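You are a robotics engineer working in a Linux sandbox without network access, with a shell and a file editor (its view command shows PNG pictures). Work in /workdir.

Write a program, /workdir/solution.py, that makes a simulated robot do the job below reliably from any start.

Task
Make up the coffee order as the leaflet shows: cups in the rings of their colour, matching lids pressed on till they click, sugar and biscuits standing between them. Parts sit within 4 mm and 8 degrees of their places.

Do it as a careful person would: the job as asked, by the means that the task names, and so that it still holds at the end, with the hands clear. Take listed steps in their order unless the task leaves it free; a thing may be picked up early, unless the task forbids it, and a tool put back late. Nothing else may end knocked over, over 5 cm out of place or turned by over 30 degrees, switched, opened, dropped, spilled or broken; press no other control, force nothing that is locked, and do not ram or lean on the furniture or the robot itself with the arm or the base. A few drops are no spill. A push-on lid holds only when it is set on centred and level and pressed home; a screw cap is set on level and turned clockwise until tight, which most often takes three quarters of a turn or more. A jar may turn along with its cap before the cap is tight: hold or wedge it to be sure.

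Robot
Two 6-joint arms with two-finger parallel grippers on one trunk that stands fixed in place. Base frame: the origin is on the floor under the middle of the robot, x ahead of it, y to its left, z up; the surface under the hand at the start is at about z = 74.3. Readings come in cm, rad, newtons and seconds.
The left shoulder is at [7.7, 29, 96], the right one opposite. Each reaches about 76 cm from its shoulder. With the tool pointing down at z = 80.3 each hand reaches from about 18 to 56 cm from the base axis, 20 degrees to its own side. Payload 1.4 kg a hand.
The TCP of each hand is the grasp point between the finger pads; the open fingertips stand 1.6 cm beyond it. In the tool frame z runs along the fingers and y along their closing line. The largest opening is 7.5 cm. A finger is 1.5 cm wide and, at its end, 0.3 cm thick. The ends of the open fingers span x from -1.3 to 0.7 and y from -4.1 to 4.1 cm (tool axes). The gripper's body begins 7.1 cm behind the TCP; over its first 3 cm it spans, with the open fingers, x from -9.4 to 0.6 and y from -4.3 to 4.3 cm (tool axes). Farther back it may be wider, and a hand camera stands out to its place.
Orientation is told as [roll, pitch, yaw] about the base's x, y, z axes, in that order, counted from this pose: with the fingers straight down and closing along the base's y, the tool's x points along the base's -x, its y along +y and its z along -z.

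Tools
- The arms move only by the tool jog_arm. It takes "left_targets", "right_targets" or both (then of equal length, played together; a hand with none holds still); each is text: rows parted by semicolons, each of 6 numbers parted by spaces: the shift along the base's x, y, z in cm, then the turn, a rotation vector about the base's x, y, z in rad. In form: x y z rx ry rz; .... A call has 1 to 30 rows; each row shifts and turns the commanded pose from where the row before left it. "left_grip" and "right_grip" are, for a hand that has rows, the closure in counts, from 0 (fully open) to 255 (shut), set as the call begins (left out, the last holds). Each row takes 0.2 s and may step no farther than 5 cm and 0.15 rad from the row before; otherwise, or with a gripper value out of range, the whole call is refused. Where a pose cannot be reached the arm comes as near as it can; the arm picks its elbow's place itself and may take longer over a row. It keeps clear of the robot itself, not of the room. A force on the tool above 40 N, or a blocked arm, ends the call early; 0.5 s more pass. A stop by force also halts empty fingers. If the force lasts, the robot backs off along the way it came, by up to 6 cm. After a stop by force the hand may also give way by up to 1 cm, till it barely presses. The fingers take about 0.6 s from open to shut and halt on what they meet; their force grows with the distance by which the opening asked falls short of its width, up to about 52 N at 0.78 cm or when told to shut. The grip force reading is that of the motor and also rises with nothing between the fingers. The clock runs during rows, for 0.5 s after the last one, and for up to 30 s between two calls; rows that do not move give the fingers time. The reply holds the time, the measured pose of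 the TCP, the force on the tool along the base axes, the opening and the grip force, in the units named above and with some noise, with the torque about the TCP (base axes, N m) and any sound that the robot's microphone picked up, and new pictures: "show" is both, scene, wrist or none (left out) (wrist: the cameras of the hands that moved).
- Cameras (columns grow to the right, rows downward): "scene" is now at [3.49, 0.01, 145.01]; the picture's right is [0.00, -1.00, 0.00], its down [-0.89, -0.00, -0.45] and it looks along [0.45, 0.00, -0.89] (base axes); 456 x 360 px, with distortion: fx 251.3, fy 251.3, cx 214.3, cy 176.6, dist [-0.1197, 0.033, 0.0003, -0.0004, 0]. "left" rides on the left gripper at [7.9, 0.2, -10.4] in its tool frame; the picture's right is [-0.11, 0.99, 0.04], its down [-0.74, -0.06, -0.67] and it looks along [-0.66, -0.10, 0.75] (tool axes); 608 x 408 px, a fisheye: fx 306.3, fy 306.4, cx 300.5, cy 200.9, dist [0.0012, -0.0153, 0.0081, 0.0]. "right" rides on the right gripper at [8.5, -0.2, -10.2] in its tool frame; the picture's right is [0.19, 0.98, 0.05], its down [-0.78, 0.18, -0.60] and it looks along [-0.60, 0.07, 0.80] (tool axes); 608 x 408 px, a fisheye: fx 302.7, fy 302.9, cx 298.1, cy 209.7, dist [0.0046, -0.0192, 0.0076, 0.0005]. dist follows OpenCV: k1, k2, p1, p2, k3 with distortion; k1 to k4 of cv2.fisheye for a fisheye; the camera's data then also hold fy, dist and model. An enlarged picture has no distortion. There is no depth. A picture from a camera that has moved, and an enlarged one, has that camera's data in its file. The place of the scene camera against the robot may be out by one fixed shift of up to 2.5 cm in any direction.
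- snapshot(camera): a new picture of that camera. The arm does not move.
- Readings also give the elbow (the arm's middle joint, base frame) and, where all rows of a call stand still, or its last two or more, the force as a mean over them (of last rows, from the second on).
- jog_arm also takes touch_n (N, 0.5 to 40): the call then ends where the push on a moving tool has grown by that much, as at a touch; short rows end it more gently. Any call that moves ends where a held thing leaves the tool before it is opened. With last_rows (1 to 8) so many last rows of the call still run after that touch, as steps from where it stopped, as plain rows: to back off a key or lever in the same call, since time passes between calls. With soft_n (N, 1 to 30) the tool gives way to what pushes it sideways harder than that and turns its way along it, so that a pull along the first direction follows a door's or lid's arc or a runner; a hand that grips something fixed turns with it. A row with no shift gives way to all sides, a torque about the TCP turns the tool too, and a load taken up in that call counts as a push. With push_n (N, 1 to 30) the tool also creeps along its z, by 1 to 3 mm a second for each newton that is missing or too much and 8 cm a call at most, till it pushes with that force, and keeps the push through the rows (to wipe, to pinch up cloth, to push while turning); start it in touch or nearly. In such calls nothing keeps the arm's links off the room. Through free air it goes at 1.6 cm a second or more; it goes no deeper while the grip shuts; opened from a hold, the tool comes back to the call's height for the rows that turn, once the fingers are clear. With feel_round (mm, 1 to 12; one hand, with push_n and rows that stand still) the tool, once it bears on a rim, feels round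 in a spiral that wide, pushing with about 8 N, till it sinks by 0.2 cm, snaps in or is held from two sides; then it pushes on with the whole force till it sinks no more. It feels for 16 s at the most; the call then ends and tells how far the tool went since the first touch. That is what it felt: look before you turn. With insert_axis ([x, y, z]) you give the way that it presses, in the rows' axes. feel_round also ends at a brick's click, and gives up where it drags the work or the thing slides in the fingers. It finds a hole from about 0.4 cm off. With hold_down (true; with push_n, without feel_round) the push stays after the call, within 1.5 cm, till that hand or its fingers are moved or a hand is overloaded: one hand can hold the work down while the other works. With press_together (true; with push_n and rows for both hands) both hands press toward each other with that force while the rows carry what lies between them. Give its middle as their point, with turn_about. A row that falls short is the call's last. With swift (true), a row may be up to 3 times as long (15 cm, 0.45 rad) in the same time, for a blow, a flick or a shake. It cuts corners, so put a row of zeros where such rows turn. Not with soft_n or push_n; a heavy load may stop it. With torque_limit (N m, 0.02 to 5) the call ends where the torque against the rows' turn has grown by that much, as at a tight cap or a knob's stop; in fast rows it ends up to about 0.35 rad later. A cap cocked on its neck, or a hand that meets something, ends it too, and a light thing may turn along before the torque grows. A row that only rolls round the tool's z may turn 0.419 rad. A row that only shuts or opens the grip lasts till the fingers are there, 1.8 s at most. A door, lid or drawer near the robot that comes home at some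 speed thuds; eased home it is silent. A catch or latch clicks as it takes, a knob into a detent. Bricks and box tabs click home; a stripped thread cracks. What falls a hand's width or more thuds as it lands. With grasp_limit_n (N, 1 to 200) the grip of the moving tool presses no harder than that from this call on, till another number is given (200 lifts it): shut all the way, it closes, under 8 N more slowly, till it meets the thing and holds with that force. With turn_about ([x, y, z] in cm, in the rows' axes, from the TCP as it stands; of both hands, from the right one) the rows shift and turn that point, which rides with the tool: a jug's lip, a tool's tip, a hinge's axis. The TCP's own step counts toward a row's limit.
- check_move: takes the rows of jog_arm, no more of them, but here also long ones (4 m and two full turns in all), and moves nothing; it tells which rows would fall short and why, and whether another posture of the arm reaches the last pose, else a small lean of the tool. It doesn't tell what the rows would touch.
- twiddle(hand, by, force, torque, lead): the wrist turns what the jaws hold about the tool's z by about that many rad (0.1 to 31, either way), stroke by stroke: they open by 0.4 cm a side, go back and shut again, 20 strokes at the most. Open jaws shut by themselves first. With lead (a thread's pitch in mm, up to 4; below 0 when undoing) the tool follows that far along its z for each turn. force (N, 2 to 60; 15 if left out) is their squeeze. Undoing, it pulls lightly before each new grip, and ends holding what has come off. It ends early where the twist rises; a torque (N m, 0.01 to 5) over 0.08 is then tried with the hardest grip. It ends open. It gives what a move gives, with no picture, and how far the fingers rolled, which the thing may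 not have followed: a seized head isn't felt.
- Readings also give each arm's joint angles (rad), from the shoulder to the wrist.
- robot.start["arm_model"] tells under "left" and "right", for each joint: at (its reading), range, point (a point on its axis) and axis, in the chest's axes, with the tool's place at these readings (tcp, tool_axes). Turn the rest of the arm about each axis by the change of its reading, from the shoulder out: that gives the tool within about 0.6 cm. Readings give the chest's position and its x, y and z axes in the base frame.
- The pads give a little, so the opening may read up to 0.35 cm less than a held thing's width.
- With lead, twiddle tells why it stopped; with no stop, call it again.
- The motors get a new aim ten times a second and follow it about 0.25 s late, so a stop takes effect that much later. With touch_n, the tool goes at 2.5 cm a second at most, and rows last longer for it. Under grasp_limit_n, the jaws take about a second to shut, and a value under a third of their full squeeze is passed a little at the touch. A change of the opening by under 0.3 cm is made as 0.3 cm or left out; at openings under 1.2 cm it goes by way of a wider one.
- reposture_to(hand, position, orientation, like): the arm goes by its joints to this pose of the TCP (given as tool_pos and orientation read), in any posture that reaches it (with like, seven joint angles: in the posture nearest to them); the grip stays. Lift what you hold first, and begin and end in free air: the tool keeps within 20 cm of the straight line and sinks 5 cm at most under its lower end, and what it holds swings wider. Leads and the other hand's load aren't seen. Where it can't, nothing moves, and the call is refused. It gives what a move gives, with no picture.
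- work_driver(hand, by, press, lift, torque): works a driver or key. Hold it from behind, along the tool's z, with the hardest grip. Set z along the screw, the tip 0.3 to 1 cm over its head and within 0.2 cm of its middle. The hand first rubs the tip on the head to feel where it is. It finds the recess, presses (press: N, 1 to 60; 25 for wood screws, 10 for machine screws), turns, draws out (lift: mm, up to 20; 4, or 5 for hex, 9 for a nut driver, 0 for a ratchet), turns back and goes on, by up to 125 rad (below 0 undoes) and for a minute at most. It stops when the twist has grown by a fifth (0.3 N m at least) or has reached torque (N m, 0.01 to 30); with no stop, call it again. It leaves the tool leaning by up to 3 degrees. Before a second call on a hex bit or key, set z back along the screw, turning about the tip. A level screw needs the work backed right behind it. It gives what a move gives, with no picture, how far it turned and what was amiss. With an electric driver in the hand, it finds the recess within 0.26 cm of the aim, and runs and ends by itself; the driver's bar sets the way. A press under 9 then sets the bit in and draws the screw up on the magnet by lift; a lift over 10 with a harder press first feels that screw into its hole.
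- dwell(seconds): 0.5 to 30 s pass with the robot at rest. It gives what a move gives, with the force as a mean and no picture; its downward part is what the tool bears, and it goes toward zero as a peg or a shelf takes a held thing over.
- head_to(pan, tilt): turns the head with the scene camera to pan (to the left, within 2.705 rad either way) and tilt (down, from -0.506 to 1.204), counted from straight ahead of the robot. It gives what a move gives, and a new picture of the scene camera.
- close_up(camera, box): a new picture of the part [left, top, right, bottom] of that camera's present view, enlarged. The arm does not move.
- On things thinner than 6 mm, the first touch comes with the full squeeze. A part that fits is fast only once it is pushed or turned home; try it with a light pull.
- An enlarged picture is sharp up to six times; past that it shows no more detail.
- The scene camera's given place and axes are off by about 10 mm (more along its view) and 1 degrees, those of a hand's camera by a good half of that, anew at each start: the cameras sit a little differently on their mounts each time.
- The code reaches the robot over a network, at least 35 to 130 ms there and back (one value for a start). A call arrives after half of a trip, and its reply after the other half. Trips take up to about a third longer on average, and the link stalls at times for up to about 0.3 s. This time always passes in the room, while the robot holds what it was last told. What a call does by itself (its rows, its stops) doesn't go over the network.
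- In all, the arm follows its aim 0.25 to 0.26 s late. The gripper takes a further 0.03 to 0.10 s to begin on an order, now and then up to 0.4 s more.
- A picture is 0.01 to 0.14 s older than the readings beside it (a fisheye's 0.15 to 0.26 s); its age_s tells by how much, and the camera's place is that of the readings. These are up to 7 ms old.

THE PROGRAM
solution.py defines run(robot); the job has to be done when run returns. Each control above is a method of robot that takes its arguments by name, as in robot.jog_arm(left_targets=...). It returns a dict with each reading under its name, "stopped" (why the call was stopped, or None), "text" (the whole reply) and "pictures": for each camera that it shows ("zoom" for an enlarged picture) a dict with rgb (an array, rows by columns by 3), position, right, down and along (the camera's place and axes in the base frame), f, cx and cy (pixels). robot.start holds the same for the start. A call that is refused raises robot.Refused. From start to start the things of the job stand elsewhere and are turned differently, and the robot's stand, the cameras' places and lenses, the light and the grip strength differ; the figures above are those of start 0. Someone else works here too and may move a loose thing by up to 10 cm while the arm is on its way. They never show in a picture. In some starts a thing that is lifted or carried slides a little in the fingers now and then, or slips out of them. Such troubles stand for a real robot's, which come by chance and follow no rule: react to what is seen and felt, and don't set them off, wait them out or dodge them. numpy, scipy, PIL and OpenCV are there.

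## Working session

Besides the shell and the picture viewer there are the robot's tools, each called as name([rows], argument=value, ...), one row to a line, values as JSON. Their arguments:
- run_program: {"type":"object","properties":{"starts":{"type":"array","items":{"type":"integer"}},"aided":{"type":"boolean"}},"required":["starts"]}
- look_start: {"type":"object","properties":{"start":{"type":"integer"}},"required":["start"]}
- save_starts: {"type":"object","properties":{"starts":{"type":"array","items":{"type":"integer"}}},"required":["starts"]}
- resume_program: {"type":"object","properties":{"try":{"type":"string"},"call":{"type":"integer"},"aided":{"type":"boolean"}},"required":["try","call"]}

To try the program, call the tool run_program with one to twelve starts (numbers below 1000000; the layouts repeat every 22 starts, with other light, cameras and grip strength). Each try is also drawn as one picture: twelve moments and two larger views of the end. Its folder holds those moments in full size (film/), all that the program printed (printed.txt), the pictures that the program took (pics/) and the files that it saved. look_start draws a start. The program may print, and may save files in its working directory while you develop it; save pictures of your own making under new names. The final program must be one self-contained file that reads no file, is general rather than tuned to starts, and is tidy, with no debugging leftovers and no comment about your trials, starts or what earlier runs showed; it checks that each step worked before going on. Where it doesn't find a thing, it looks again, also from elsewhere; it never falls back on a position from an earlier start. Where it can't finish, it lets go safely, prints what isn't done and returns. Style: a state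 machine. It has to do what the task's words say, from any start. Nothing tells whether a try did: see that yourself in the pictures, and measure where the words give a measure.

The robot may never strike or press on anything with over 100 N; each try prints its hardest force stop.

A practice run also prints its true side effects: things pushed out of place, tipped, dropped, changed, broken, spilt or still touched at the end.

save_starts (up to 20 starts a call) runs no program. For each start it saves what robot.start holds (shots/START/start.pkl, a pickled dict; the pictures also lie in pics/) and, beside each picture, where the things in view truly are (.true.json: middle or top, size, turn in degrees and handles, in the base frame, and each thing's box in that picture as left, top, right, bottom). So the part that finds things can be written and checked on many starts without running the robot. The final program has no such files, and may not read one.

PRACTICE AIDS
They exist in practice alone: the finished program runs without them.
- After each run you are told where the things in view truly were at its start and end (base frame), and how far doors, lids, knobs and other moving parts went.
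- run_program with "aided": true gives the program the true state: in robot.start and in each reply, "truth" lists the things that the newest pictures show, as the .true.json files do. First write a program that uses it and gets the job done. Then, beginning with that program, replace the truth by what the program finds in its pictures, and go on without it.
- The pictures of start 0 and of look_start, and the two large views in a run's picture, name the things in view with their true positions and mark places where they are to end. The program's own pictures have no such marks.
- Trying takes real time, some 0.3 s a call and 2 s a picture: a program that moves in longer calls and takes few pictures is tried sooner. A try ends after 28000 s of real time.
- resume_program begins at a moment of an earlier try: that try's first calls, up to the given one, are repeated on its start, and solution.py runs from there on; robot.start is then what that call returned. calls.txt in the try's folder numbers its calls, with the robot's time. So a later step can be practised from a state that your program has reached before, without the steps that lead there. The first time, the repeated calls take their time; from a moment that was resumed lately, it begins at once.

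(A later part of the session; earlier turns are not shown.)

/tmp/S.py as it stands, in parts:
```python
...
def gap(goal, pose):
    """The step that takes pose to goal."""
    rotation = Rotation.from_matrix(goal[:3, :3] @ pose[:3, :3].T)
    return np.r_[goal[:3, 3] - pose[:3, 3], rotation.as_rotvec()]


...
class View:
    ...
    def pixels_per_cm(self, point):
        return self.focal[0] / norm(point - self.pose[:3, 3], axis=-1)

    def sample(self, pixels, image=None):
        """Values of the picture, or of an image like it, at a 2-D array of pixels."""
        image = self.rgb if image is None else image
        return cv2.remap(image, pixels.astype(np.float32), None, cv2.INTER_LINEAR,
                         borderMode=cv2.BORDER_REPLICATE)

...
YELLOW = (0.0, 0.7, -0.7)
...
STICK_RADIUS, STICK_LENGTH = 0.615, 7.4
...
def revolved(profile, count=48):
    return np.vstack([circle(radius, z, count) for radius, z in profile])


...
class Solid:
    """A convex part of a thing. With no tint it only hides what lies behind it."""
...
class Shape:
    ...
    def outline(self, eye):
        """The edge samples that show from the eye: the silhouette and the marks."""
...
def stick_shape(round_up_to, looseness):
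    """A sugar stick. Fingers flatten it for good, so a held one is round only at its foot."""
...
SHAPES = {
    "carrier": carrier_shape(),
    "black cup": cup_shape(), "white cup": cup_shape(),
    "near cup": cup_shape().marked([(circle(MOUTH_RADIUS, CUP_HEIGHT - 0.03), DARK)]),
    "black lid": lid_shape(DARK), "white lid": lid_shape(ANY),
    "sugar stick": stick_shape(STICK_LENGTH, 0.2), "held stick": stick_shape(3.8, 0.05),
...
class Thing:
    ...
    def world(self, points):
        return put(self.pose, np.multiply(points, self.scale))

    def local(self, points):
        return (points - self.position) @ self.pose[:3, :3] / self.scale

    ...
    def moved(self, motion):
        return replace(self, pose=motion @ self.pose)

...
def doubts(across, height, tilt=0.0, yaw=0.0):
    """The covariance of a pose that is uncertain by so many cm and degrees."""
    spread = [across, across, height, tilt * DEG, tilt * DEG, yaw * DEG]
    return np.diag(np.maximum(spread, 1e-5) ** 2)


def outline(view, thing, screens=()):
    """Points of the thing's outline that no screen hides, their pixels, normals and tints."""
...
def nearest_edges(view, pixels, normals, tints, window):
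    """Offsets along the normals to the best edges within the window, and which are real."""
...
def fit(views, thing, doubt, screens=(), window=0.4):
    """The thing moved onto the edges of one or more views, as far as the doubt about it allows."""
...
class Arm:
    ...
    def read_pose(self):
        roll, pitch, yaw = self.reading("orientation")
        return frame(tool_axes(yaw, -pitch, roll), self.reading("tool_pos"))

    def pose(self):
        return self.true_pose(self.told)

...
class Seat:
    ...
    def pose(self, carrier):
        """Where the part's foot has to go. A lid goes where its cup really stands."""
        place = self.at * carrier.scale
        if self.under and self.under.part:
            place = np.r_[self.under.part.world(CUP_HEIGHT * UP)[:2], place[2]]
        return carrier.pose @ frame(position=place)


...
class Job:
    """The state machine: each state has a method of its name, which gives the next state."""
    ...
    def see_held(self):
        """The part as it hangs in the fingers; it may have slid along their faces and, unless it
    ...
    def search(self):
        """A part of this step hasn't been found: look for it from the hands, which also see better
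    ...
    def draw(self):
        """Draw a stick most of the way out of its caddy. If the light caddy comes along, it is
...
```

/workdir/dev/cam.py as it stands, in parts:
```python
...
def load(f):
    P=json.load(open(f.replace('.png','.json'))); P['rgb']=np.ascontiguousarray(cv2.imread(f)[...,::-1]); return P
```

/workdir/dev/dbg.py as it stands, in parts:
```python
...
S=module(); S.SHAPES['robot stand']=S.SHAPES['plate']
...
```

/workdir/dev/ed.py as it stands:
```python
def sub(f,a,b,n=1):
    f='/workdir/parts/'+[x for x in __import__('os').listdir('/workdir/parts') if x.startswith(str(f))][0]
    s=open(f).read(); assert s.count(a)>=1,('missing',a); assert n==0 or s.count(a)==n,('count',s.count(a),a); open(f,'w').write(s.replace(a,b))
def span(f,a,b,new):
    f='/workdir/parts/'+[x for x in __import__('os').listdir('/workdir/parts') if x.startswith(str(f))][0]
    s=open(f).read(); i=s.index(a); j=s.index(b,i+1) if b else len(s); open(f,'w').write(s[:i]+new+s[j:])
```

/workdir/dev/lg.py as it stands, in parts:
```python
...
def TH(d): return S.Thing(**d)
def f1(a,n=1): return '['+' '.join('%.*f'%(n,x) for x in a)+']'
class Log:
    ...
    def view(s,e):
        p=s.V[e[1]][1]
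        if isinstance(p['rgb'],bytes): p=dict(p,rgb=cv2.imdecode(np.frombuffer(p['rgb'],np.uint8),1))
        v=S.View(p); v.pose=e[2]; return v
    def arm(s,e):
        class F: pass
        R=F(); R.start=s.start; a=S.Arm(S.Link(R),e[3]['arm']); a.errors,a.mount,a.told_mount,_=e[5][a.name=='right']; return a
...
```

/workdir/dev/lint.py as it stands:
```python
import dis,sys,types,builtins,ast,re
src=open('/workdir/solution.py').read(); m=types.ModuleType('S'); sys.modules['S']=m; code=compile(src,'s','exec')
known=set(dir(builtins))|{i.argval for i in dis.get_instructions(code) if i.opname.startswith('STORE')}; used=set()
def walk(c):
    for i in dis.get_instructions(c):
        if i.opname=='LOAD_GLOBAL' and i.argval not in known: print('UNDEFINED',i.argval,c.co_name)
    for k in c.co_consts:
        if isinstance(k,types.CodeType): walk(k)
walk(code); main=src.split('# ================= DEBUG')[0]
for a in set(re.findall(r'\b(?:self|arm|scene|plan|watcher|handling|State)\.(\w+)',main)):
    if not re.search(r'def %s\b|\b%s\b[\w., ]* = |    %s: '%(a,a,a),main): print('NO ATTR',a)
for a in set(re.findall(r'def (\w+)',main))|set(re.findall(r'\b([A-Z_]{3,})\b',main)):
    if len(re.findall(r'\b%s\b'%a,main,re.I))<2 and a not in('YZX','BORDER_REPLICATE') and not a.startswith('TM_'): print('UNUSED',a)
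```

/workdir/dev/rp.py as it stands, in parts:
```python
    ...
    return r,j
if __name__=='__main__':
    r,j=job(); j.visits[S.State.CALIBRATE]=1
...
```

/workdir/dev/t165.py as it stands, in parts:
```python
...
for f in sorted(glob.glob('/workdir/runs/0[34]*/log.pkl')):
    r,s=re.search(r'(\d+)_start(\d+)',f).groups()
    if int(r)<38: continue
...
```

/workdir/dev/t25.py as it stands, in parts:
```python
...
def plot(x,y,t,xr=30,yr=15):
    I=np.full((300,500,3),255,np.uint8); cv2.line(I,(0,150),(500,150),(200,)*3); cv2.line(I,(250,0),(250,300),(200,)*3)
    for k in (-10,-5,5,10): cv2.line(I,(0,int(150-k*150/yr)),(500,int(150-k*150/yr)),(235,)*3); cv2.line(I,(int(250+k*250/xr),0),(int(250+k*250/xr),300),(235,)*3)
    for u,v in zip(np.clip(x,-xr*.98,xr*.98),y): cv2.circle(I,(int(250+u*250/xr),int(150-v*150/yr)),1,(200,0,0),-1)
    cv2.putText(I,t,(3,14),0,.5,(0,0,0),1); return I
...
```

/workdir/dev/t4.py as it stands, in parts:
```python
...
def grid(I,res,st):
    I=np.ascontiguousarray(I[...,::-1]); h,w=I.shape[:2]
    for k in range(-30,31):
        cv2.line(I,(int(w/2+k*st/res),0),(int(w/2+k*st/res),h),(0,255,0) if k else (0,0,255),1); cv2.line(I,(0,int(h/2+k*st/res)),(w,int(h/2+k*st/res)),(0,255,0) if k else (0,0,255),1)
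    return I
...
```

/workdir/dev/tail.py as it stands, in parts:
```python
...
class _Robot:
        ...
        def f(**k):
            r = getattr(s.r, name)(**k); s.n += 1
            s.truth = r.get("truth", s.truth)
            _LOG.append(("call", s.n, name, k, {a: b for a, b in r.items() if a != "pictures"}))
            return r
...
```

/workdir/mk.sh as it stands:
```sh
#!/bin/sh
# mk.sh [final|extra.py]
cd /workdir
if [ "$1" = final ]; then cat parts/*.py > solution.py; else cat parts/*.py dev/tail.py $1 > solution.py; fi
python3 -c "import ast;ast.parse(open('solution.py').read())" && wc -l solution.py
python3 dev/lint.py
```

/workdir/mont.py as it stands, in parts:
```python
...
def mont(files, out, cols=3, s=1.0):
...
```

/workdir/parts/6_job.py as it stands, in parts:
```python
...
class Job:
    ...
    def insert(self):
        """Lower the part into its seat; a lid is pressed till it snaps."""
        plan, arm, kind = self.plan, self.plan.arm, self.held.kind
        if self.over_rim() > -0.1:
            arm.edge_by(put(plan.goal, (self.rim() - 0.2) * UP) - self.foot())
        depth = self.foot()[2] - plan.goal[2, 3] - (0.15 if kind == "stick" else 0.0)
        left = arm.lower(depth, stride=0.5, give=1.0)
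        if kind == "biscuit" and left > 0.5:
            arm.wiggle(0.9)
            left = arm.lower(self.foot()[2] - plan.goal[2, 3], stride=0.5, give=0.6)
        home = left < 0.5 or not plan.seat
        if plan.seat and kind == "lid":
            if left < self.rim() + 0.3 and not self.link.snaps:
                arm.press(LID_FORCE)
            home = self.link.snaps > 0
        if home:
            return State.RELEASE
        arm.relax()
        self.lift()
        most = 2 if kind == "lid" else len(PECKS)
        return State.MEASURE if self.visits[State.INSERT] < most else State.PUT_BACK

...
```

View /workdir/v/a.png

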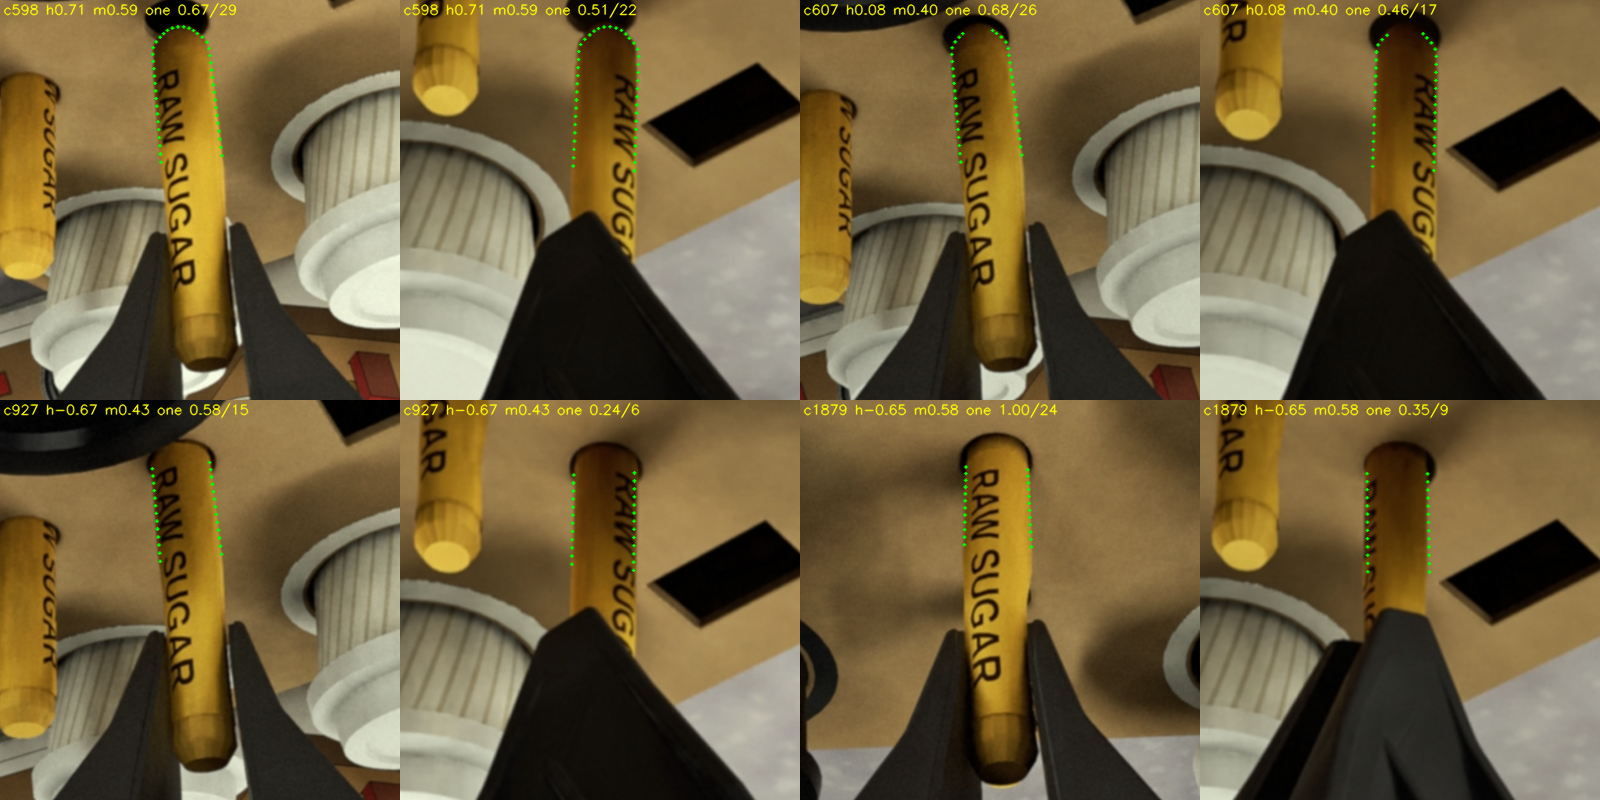

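```bash
cd /workdir && sed -n 1,28p parts/2_shapes.py; sed -n 45,147p parts/2_shapes.py; sed -n 195,229p parts/2_shapes.py
```

```text
# ---------------------------------------------------------------- shapes

# A tint weighs red, green and blue so that the inside of an outline scores above its outside.
ANY = (0.0, 0.0, 0.0)
DARK = (-0.5, -0.3, -0.2)
LIGHT = (0.1, 0.3, 0.6)
YELLOW = (0.0, 0.7, -0.7)
RED = (0.7, -0.7, 0.0)
BROWN = (0.7, 0.0, -0.7)

# Sizes of the set at scale 1; the scale itself is measured.
CARRIER_HALF, CARRIER_TOP, CARRIER_FLOOR = (12.2, 9.0), 3.0, 0.4
RING_AT, RING_RADIUS, WELL_RADIUS = (7.8, 4.6), 3.5, 2.7
SLOT_AT, SLOT_HALF = 6.2, (1.625, 0.925)
HOLE_AT, HOLE_RADIUS = 2.1, 0.7
CADDY_HALF, CADDY_TOP, CADDY_FLOOR = (5.8, 2.2), 2.6, 0.6
POCKET_AT, POCKET_RADIUS = 3.0, 0.83
CUP_RADIUS, MOUTH_RADIUS, CUP_HEIGHT = 3.12, 2.89, 6.14
LID_RADIUS, LID_SHOULDER, DOME_RADIUS, LID_HEIGHT = 3.33, 0.58, 2.66, 1.59
STICK_RADIUS, STICK_LENGTH = 0.615, 7.4
BISCUIT_HALF, BISCUIT_LENGTH, BISCUIT_BANDS = (1.5, 0.8), 7.2, ((0.11, 0.42), (6.69, 7.09))

SLIM = ("stick", "biscuit")
RESTING_TILTS = {"cup": (0, 82, 180), "lid": (0, 180), "stick": (0, 90), "biscuit": (0, 90)}
PLATE_EDGE, PLATE_BOTTOM = 16.9, 81.0
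OPENING = 7.5
FINGERTIP = 1.6

def edge_samples(start, end, spacing, face_a, face_b, inside, tint):
    """Rows of: point, direction, normals of the two faces that meet, inner point, tint."""
    count = max(1, round(norm(end - start) / spacing))
    return [(start + (end - start) * (i + 0.5) / count, unit(end - start), face_a, face_b,
             inside, tint) for i in range(count)]


class Solid:
    """A convex part of a thing. With no tint it only hides what lies behind it."""

    def __init__(self, corners, tint=None, spacing=0.4):
        self.corners = corners = np.asarray(corners, float)
        hull = ConvexHull(corners)
        self.planes = np.unique(hull.equations.round(5), axis=0)
        faces, rows = hull.equations[:, :3], []
        for a, neighbours in enumerate(hull.neighbors if tint else []):
            for across, b in enumerate(neighbours):
                if a < b and faces[a] @ faces[b] < 0.99999:
                    start, end = corners[np.delete(hull.simplices[a], across)]
                    rows += edge_samples(start, end, spacing, faces[a], faces[b],
                                         corners.mean(axis=0), tint)
        self.edges = np.reshape(rows, (-1, 6, 3))

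    def crossed(self, eye, points, margin, reach=1.0):
        """Whether the line from the eye to each point meets the solid grown by the margin."""
        room = margin - self.planes[:, :3] @ eye - self.planes[:, 3]
        rate = (points - eye) @ self.planes[:, :3].T + 1e-12
        enter = np.where(rate < 0, room / rate, 0).max(axis=1)
        leave = np.where(rate > 0, room / rate, reach).min(axis=1)
        return enter < np.minimum(leave, reach)

    def distance(self, points):
        return (points @ self.planes[:, :3].T + self.planes[:, 3]).max(axis=-1)


class Shape:
    """Solids, and marks: closed lines that run anticlockwise on a face, each with its tint."""

    def __init__(self, solids, marks=(), looseness=0.035):
        self.solids, self.marks, self.looseness = solids, list(marks), looseness
        self.corners = np.vstack([solid.corners for solid in solids])
        self.middle = (self.corners.min(axis=0) + self.corners.max(axis=0)) / 2
        rows = []
        for line, tint in marks:
            face = unit(np.cross(line[1] - line[0], line[2] - line[1]))
            for start, end in zip(line, np.roll(line, 1, axis=0)):
                rows += edge_samples(start, end, 0.4, face, np.zeros(3), line.mean(axis=0), tint)
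        self.edges = np.reshape(rows, (-1, 6, 3))

    def marked(self, marks):
        return Shape(self.solids, self.marks + marks, self.looseness)

    def outline(self, eye):
        """The edge samples that show from the eye: the silhouette and the marks."""
        def facing(edges):
            faces = np.einsum("nfk,nk->nf", edges[:, 2:4], eye - edges[:, 0]) > 0
            return edges[faces[:, 0] != faces[:, 1]]

        shown = []
        for solid in self.solids:
            edges = facing(solid.edges)
            for other in self.solids:
                if other is not solid:
                    edges = edges[~other.crossed(eye, edges[:, 0], 0.01, reach=2.0)]
            shown.append(edges)
        return np.vstack(shown + [facing(self.edges)])


def carrier_shape():
    marks = []
    for side in (1, -1):
        for end, tint in ((1, LIGHT), (-1, DARK)):
            centre = (end * RING_AT[0], side * RING_AT[1])
            marks.append((circle(RING_RADIUS, CARRIER_TOP, 48, centre), tint))
        marks.append((rectangle(SLOT_HALF, CARRIER_TOP, (0, side * SLOT_AT)), DARK))
        marks.append((circle(HOLE_RADIUS, CARRIER_TOP, 24, (0, side * HOLE_AT)), DARK))
    block = np.vstack([rectangle(CARRIER_HALF, z) for z in (0, CARRIER_TOP)])
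    return Shape([Solid(block, BROWN, 1.2)], marks)


def cup_shape():
    wall = revolved([(2.28, 0), (CUP_RADIUS - 0.1, CUP_HEIGHT - 0.22)])
    rim = revolved([(CUP_RADIUS - 0.08, CUP_HEIGHT - 0.22), (CUP_RADIUS, CUP_HEIGHT - 0.1),
                    (CUP_RADIUS, CUP_HEIGHT)])
    return Shape([Solid(wall, ANY), Solid(rim, ANY)])


def lid_shape(tint):
    skirt = revolved([(LID_RADIUS, 0), (LID_RADIUS - 0.05, LID_SHOULDER)])
    dome = revolved([(DOME_RADIUS + 0.15, LID_SHOULDER), (DOME_RADIUS - 0.12, LID_HEIGHT)])
    return Shape([Solid(skirt, tint), Solid(dome, tint)])


def stick_shape(round_up_to, looseness):
    """A sugar stick. Fingers flatten it for good, so a held one is round only at its foot."""
    profile = [(0.4, 0), (STICK_RADIUS, 0.32), (STICK_RADIUS, round_up_to - 0.32),
               (0.4, round_up_to)]
    solids = [Solid(revolved(profile, 20), YELLOW, 0.2)]
    if round_up_to < STICK_LENGTH:
        solids.append(Solid(revolved([(0.65, round_up_to - 0.4), (0.65, STICK_LENGTH)], 20)))
    return Shape(solids, looseness=looseness)


    return Shape(solids)


SHAPES = {
    "carrier": carrier_shape(),
    "black cup": cup_shape(), "white cup": cup_shape(),
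    "near cup": cup_shape().marked([(circle(MOUTH_RADIUS, CUP_HEIGHT - 0.03), DARK)]),
    "black lid": lid_shape(DARK), "white lid": lid_shape(ANY),
    "sugar stick": stick_shape(STICK_LENGTH, 0.2), "held stick": stick_shape(3.8, 0.05),
    "foot of a stick": stick_shape(2.0, 0.03),
    "biscuit": biscuit_shape(),
    "caddy": Shape([Solid(np.vstack([rectangle(CADDY_HALF, z) for z in (0, CADDY_TOP)]), BROWN)]),
    "round pocket": Shape([Solid(revolved([(POCKET_RADIUS, 0), (POCKET_RADIUS, CADDY_TOP)]))],
                          [(circle(POCKET_RADIUS, CADDY_TOP), DARK)]),
    "leaflet": leaflet_shape(),
    "plate": plate_shape(),
    "left finger": finger_shape(1), "right finger": finger_shape(-1),
    "palm": Shape([Solid(lattice((-9.4, 0.6), (-6.5, 6.5), (-8.5, -5.6)))]),
    "fingertips": fingertips_shape(),
}
# A part that has fallen is known by more marks, which tell its top from its foot.
TELLING_MARKS = {
    "cup": [(circle(CUP_RADIUS, CUP_HEIGHT), LIGHT), (circle(2.3, 0)[::-1], LIGHT),
            *SHAPES["near cup"].marks],
    "lid": [(circle(2.03, LID_HEIGHT, 24), ANY), (circle(2.54, LID_HEIGHT, 24), ANY),
            (circle(3.28, LID_SHOULDER, 24), ANY), (circle(2.65, 0.5)[::-1], ANY)],
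    "stick": [],
    "biscuit": [(circle(0.92, BISCUIT_HALF[1], 24, (3.0, -0.42))[:, [1, 2, 0]] * (side, side, 1),
                 YELLOW) for side in (1, -1)],
}
SHAPES.update({f"fallen {name}": shape.marked(marks) for name, shape in SHAPES.items()
               for kind, marks in TELLING_MARKS.items() if kind in name})


@dataclass(eq=False)
```

```bash
cd /workdir/dev && export OMP_NUM_THREADS=1 && cat > t168.py <<'E'
from lg import *
import matplotlib; matplotlib.use('Agg'); import matplotlib.pyplot as P
g=Log(sys.argv[1]); fig,ax=P.subplots(4,4,figsize=(14,10)); ax=iter(ax.ravel())
for e in g.L:
    if e[0]=='fit' and e[3]['name']=='held stick': last=e
    if e[0]=='hole' and str(e[1]) in sys.argv[2:]:
        vs=[g.view(last)]+[g.view((0,n,p)) for n,p in last[7]]; f=TH(last[5]); sc=[TH(t) for t in last[4]]
        for v in vs:
            pts,px,nm,t=S.outline(v,f,sc); k=v.pixels_per_cm(f.position); o=np.arange(-.3,.3,.005); z=f.local(pts)[:,2]
            c=v.sample(px[:,None]+nm[:,None]*o[:,None]*k); off,real=S.nearest_edges(v,px,nm,t,.1*k)
            for sd in (1,-1):
                m=(nm[:,0]*sd>.8)&(z>.6); a=next(ax)
                for i,col in enumerate('rgb'): a.plot(o,c[m,:,i].mean(0),col)
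                a.plot(off[m]/k,z[m]*40,'k.'); a.set_title('c%d k%.0f'%(e[1],k)); a.grid()
P.tight_layout(); P.savefig('/workdir/v/a.png',dpi=90)
E
python3 t168.py 51:587 598 607 927 1879
```

```text
Traceback (most recent call last):
  File "/workdir/dev/t168.py", line 2, in <module>
    import matplotlib; matplotlib.use('Agg'); import matplotlib.pyplot as P
    ^^^^^^^^^^^^^^^^^
ModuleNotFoundError: No module named 'matplotlib'
```

View /workdir/v/a.png

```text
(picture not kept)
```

```bash
cd /workdir/dev && export OMP_NUM_THREADS=1 && cat > t169.py <<'E'
from lg import *
from multiprocessing import Pool
TINTS=[(0,.7,-.7),(0,.55,-.85),(0,.45,-.9),(0,.35,-.95),(0,.25,-1),(.25,0,-1),(.35,0,-.95)]
SH=[]
for t in TINTS:
    S.YELLOW=t; SH.append({'held stick':S.stick_shape(3.8,.05),'foot of a stick':S.stick_shape(2.0,.03)})
def job(f):
    r,s=re.search(r'(\d+)_start(\d+)',f).groups(); g=Log('%d:%s'%(int(r),s)); out=[]; nt=0
    for e in g.L:
        if e[0]=='state' and e[2]=='thread': nt+=1
        if e[0]=='fit' and e[3]['name']=='held stick': last=e
        if e[0]=='fit' and e[3]['name']=='foot of a stick': lf=e
        if e[0]=='hole' and e[7]<=(8 if s=='587' else 3):
            vs=[g.view(last)]+[g.view((0,n,p)) for n,p in last[7]]; p=TH(last[3]); sc=[TH(t) for t in last[4]]
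            at=max(.2,-e[2])*S.UP; goal=e[3]+TH(lf[5]).world(at); row=[]
            for sh in SH:
                S.SHAPES.update(sh)
                a=S.fit(vs,p,S.doubts(.15,0,2),sc,window=.5); b=S.fit(vs,S.replace(a,name='foot of a stick'),S.doubts(.15,.05,5),sc)
                row.append([a.match,b.match,*(goal-b.world(at))[:2],*(b.world(at)-p.world(at))])
            out.append((r+':'+s,nt,e[1],e[2],np.array(row)))
    return out
if __name__=='__main__':
    F=sorted(glob.glob('/workdir/runs/051*/log.pkl')+glob.glob('/workdir/runs/04[67]*/log.pkl'))
    with Pool(2) as P: R=sum(P.map(job,F,1),[])
    pickle.dump((TINTS,R),open('/tmp/t169.pkl','wb'))
E
time python3 t169.py; cat > t170.py <<'E'
import pickle,numpy as np
np.set_printoptions(precision=3,suppress=True,linewidth=200)
T,R=pickle.load(open('/tmp/t169.pkl','rb')); A=np.array([r[4] for r in R]); h=np.array([r[3] for r in R]); print(len(R))
same=np.array([a[:2]==b[:2] for a,b in zip(R,R[1:])])
for i,t in enumerate(T):
    j=np.linalg.norm(np.diff(A[:,i,4:6],axis=0),axis=1)[same&(h[1:]>.1)]
    w=np.linalg.norm(A[h<-.5,i,2:4],axis=1)
    print(t,'m',np.quantile(A[:,i,0],[.01,.1,.5]),'foot',np.quantile(A[:,i,1],[.01,.1,.5]),'jit',np.quantile(j,[.5,.9,.99]),'inhole',np.quantile(w,[.5,.9,.99]),'dz %.3f'%np.median(A[h>.1,i,6]))
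for n in sorted({r[0] for r in R}):
    m=np.array([r[0]==n for r in R]); print(n,np.median(A[m,:,0],axis=0).round(2))
E
python3 t170.py
```

```text
1057
(0, 0.7, -0.7) m [0.477 0.709 0.882] foot [0.    0.    0.837] jit [0.04  0.137 0.228] inhole [0.058 0.108 0.166] dz -0.023
(0, 0.55, -0.85) m [0.791 0.884 0.966] foot [0.    0.    0.961] jit [0.037 0.133 0.23 ] inhole [0.06  0.114 0.152] dz -0.051
(0, 0.45, -0.9) m [0.787 0.895 0.966] foot [0.    0.    0.959] jit [0.037 0.134 0.223] inhole [0.065 0.12  0.157] dz -0.041
(0, 0.35, -0.95) m [0.779 0.884 0.957] foot [0.   0.   0.94] jit [0.037 0.132 0.231] inhole [0.066 0.123 0.157] dz -0.034
(0, 0.25, -1) m [0.767 0.86  0.942] foot [0.    0.    0.918] jit [0.036 0.13  0.232] inhole [0.066 0.126 0.152] dz -0.032
(0.25, 0, -1) m [0.783 0.885 0.957] foot [0.    0.    0.941] jit [0.036 0.13  0.231] inhole [0.068 0.125 0.152] dz -0.035
(0.35, 0, -0.95) m [0.792 0.895 0.966] foot [0.   0.   0.96] jit [0.037 0.134 0.231] inhole [0.067 0.121 0.154] dz -0.043
046:13 [0.88 0.94 0.96 0.97 0.95 0.96 0.96]
046:26 [0.84 0.93 0.97 0.98 0.96 0.98 0.97]
046:321 [0.94 0.97 0.97 0.95 0.92 0.97 0.95]
046:35 [0.88 1.   0.99 0.98 0.99 0.98 0.99]
046:4 [0.79 0.95 0.97 0.95 0.93 0.94 0.96]
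046:453 [0.94 0.99 0.99 0.99 0.95 0.99 0.99]
046:541 [0.88 0.97 0.97 0.95 0.93 0.95 0.98]
046:552 [0.92 0.95 0.96 0.94 0.91 0.95 0.96]
046:554 [0.88 1.   0.98 0.98 0.96 0.97 0.98]
046:555 [0.89 0.97 0.97 0.95 0.93 0.94 0.96]
047:26 [0.85 0.95 0.98 0.98 0.96 0.96 0.98]
047:440 [0.92 0.95 0.94 0.91 0.89 0.91 0.93]
047:441 [0.91 0.98 0.97 0.94 0.93 0.95 0.98]
047:445 [0.9  0.95 0.94 0.93 0.92 0.92 0.93]
047:446 [0.91 0.98 0.99 0.98 0.97 0.97 0.98]
047:447 [0.88 0.99 0.99 0.98 0.97 0.98 0.98]
047:448 [0.75 0.95 0.96 0.95 0.94 0.95 0.95]
047:449 [0.89 0.94 0.97 0.97 0.96 0.97 0.97]
047:450 [0.93 0.99 0.99 0.98 0.95 0.96 0.99]
047:451 [0.83 0.96 0.96 0.93 0.89 0.92 0.96]
047:452 [0.81 0.9  0.93 0.91 0.9  0.91 0.92]
047:554 [0.88 1.   0.99 0.98 0.97 0.97 0.99]
051:581 [0.92 0.97 0.95 0.97 0.95 0.96 0.96]
051:582 [0.91 0.99 0.99 0.99 0.96 0.99 0.99]
051:586 [0.85 0.96 0.98 0.97 0.96 0.96 0.98]
051:587 [0.66 0.92 0.92 0.91 0.88 0.94 0.96]
051:588 [0.92 0.97 0.95 0.97 0.94 0.97 0.97]
051:589 [0.9  0.98 0.98 0.97 0.96 0.97 0.97]
real	1m52.050s
user	3m21.679s
sys	0m1.699s
```

```bash
cd /workdir/dev && export OMP_NUM_THREADS=1 && cat > t171.py <<'E'
from lg import *
from multiprocessing import Pool
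TINTS=[(0,.7,-.7),(0,.5,-.9)]
SH=[]
for t in TINTS:
    S.YELLOW=t; SH.append({'held stick':S.stick_shape(3.8,.05),'foot of a stick':S.stick_shape(2.0,.03)})
def job(f):
    r,s=re.search(r'(\d+)_start(\d+)',f).groups(); g=Log('%d:%s'%(int(r),s)); out=[]; st=None; n=0; fs=[]
    for e in g.L:
        if e[0]=='call' and 'left_tool_pos' in e[4]: rd=e[4]
        if e[0]=='fit' and e[3]['name']=='held stick': fs.append((e,rd))
        if e[0]=='state':
            if st and st[2] in('hoist','measure') and len(fs)>2 and n<10:
                n+=1; last,r0=fs[0]
                vs=[g.view(last)]+[g.view((0,k,p)) for k,p in last[7]]; sc=[TH(t) for t in last[4]]
                a=g.arm(st); a.link.readings=r0; a.told=a.read_pose(); row=[]
                class J: pass
                j=J(); j.plan=J(); j.plan.arm=a; j.plan.part=TH(st[3]['part']); j.look_at=lambda p:vs; j.screens=lambda:sc
                j.gripped=TH(last[3]).moved(S.inv(a.pose())); j.held=j.gripped; j.hanging=lambda:TH(fs[2][0][3])
                for sh in SH:
                    S.SHAPES.update(sh); x=S.Job.see_held(j); row.append([x.match,*S.gap(x.pose,last[3]['pose'])])
                out.append((r+':'+s,st[2],last[1],np.array(row)))
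            st=e; fs=[]
    return out
if __name__=='__main__':
    F=sorted(glob.glob('/workdir/runs/051*/log.pkl')+glob.glob('/workdir/runs/04[67]*/log.pkl'))
    with Pool(2) as P: R=sum(P.map(job,F,1),[])
    for st in('hoist','measure'):
        A=np.array([r[3] for r in R if r[1]==st]); print(st,len(A),np.quantile(A[:,:,0],[0,.1,.5],axis=0).T,np.quantile(abs(A[:,0,1:4]-A[:,1,1:4]),[.5,.9],axis=0))
    for r in R:
        a=r[3]
        if a[1,0]<.75 or S.norm(a[0,1:4]-a[1,1:4])>.2: print(r[:3],f1(a[0,:4],2),f1(a[1,:4],2))
E
time python3 t171.py
```

```text
hoist 56 [[0.93 0.95 1.  ]
 [0.93 1.   1.  ]] [[0.02 0.   0.03]
 [0.17 0.01 0.13]]
measure 94 [[0.88 0.95 0.99]
 [0.85 0.96 0.99]] [[0.01 0.01 0.01]
 [0.02 0.03 0.03]]
('046:4', 'hoist', 32) [1.00 -0.00 -0.10 -0.24] [1.00 -0.23 -0.10 0.03]
('047:26', 'hoist', 82) [0.93 0.33 0.05 -0.21] [1.00 0.02 0.03 0.17]
('047:440', 'measure', 82) [0.93 -0.17 0.23 0.36] [0.85 -0.18 0.34 0.11]
('047:448', 'hoist', 30) [1.00 -0.27 -0.04 0.64] [1.00 0.07 0.00 0.23]
('047:554', 'hoist', 107) [0.95 0.05 0.01 -0.24] [1.00 -0.21 0.00 0.07]
('051:586', 'hoist', 204) [1.00 -0.95 -0.46 0.41] [1.00 -1.29 -0.53 0.54]
('051:589', 'hoist', 216) [1.00 -0.20 -0.02 0.21] [1.00 0.02 -0.03 0.08]
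real	2m39.068s
user	5m12.348s
sys	0m1.929s
```

```bash
cd /workdir/dev && export OMP_NUM_THREADS=1 && cat > t172.py <<'E'
from lg import *
TINTS=[(0,.7,-.7),(0,.55,-.85)]
SH=[]
for t in TINTS:
    S.YELLOW=t; SH.append({'held stick':S.stick_shape(3.8,.05),'foot of a stick':S.stick_shape(2.0,.03)})
ims=[]; D=[]
for f in sorted(glob.glob('/workdir/runs/051*/log.pkl')+glob.glob('/workdir/runs/04[67]*/log.pkl')):
    r,s=re.search(r'(\d+)_start(\d+)',f).groups(); g=Log('%d:%s'%(int(r),s)); n=0
    for e in g.L:
        if e[0]=='state': st=e[2]
        if e[0]=='fit' and e[3]['name']=='held stick' and st=='aim' and n<5:
            n+=1; vs=[g.view(e)]+[g.view((0,k,p)) for k,p in e[7]]; sc=[TH(t) for t in e[4]]; o=[]
            for sh in SH: S.SHAPES.update(sh); o.append(S.fit(vs,TH(e[3]),e[6],sc,window=.5))
            D.append([o[0].match,o[1].match,*(o[0].position-e[3]['pose'][:3,3]),*(o[1].position-e[3]['pose'][:3,3])])
            if S.norm(o[0].position-o[1].position)>.1 or (s=='440' and 82<e[1]<92):
                print(r,s,e[1],f1(D[-1],2)); ims+=[draw(v,o,sc,crop=1.15,size=400,txt=s) for v in vs]
D=np.array(D); np.set_printoptions(precision=3); print(len(D),D.mean(0),D.std(0),D.min(0),sep='\n')
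mont(ims[:12],'/workdir/v/a.png',4)
E
python3 t172.py
```

```text
047 440 88 [0.95 0.95 0.02 -0.04 -0.02 0.02 -0.06 -0.10]
047 448 66 [0.76 1.00 0.00 -0.04 0.07 -0.01 -0.04 -0.04]
047 452 88 [0.88 1.00 0.01 -0.06 0.01 0.01 -0.08 -0.10]
047 452 112 [0.86 1.00 0.01 -0.04 0.01 0.00 -0.06 -0.11]
051 586 213 [0.84 0.99 -0.03 -0.08 0.13 -0.04 -0.07 0.02]
91
[ 0.909  0.992 -0.015 -0.03   0.04  -0.017 -0.036 -0.025]
[0.065 0.014 0.022 0.032 0.03  0.02  0.026 0.027]
[ 0.651  0.942 -0.071 -0.094 -0.039 -0.068 -0.097 -0.123]
```

View /workdir/v/a.png

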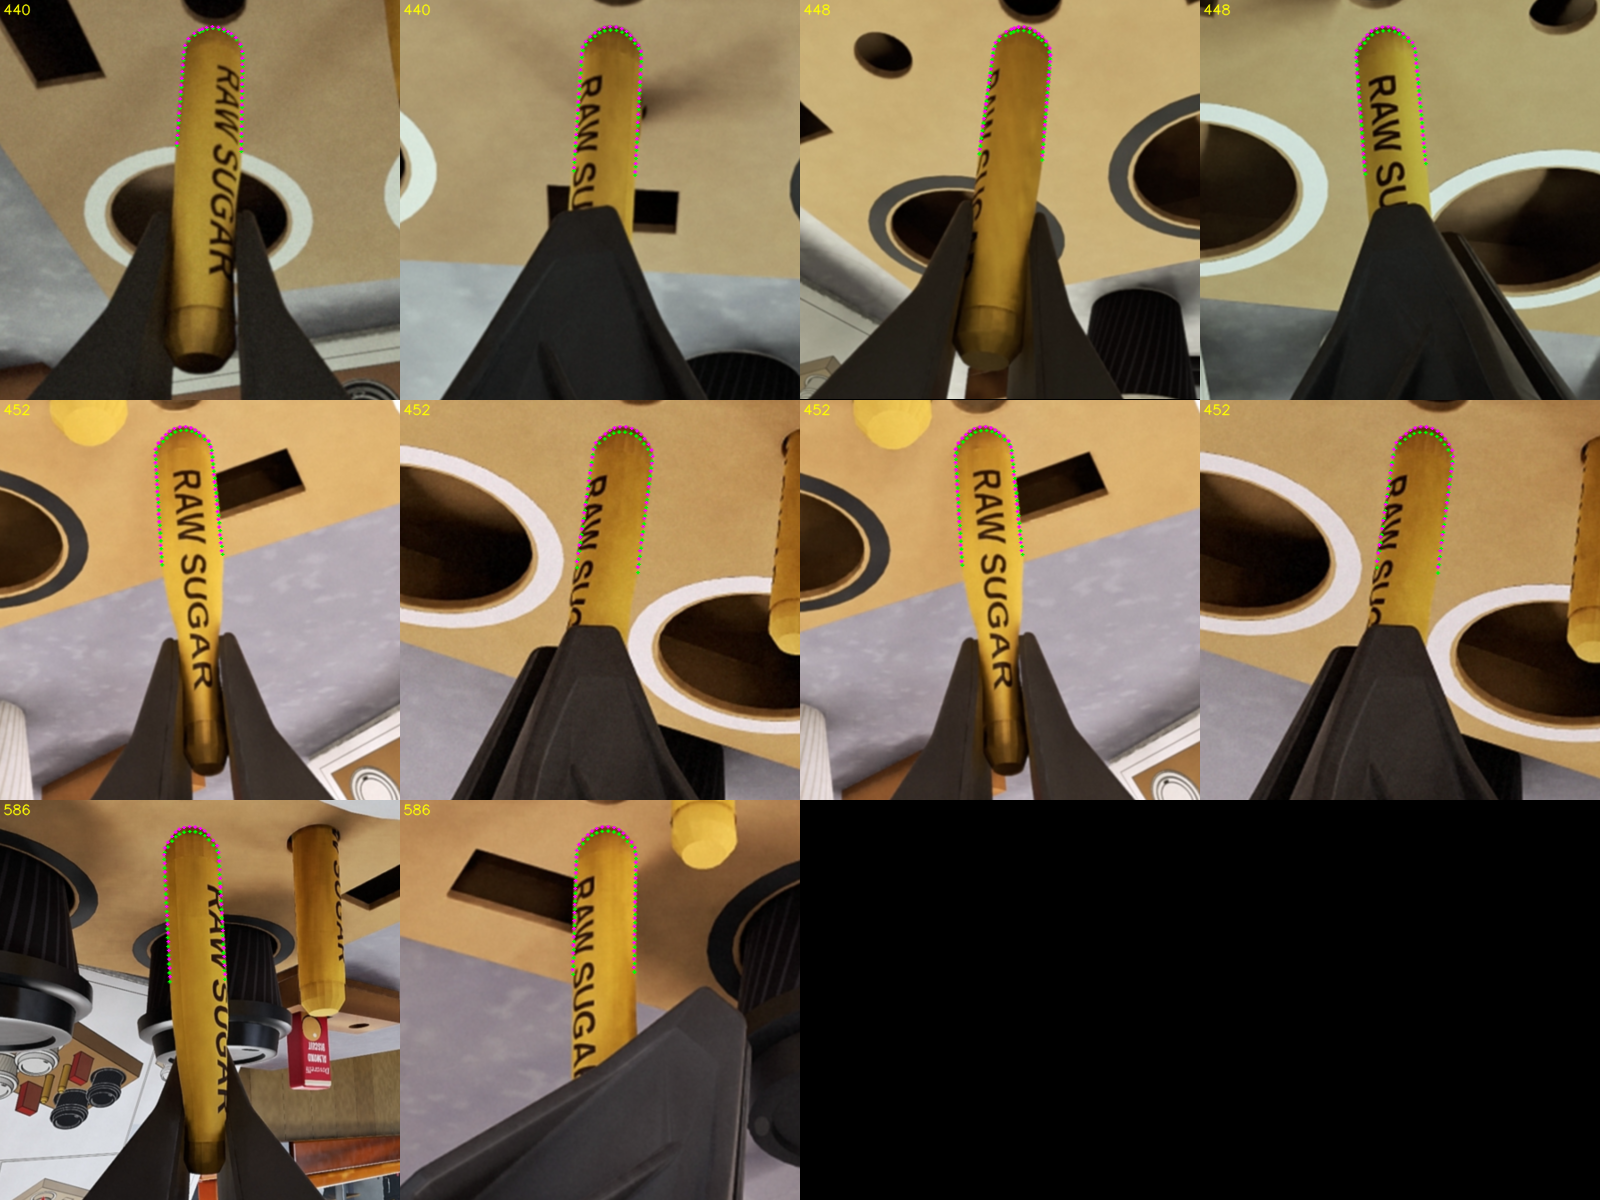

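```bash
cd /workdir/dev && export OMP_NUM_THREADS=1 && python3 - <<'E'
from ed import *
sub(2,'''YELLOW = (0.0, 0.7, -0.7)
''','''YELLOW = (0.0, 0.7, -0.7)
SHADED_YELLOW = (0.0, 0.55, -0.85)
''')
sub(2,'def stick_shape(round_up_to, looseness):','def stick_shape(round_up_to, tint, looseness):')
sub(2,'Solid(revolved(profile, 20), YELLOW, 0.2)','Solid(revolved(profile, 20), tint, 0.2)')
sub(2,'''    "sugar stick": stick_shape(STICK_LENGTH, 0.2), "held stick": stick_shape(3.8, 0.05),
    "foot of a stick": stick_shape(2.0, 0.03),
''','''    "sugar stick": stick_shape(STICK_LENGTH, YELLOW, 0.2),
    "held stick": stick_shape(3.8, SHADED_YELLOW, 0.05),
    "foot of a stick": stick_shape(2.0, SHADED_YELLOW, 0.03),
''')
sub(6,'(0.15 if kind == "stick" else 0.0)','(0.1 if kind == "stick" else 0.0)')
E
cd /workdir; ./mk.sh; rm runs/02*/log.pkl runs/03[24]*/log.pkl; df -h /workdir | tail -1
```

```text
2386 solution.py
NO ATTR mean
UNUSED MORPH_CLOSE
UNUSED ZYZ
UNUSED MORPH_OPEN
UNUSED INTER_LINEAR
/dev/vda        252G  7.0G   75G   9% /
```

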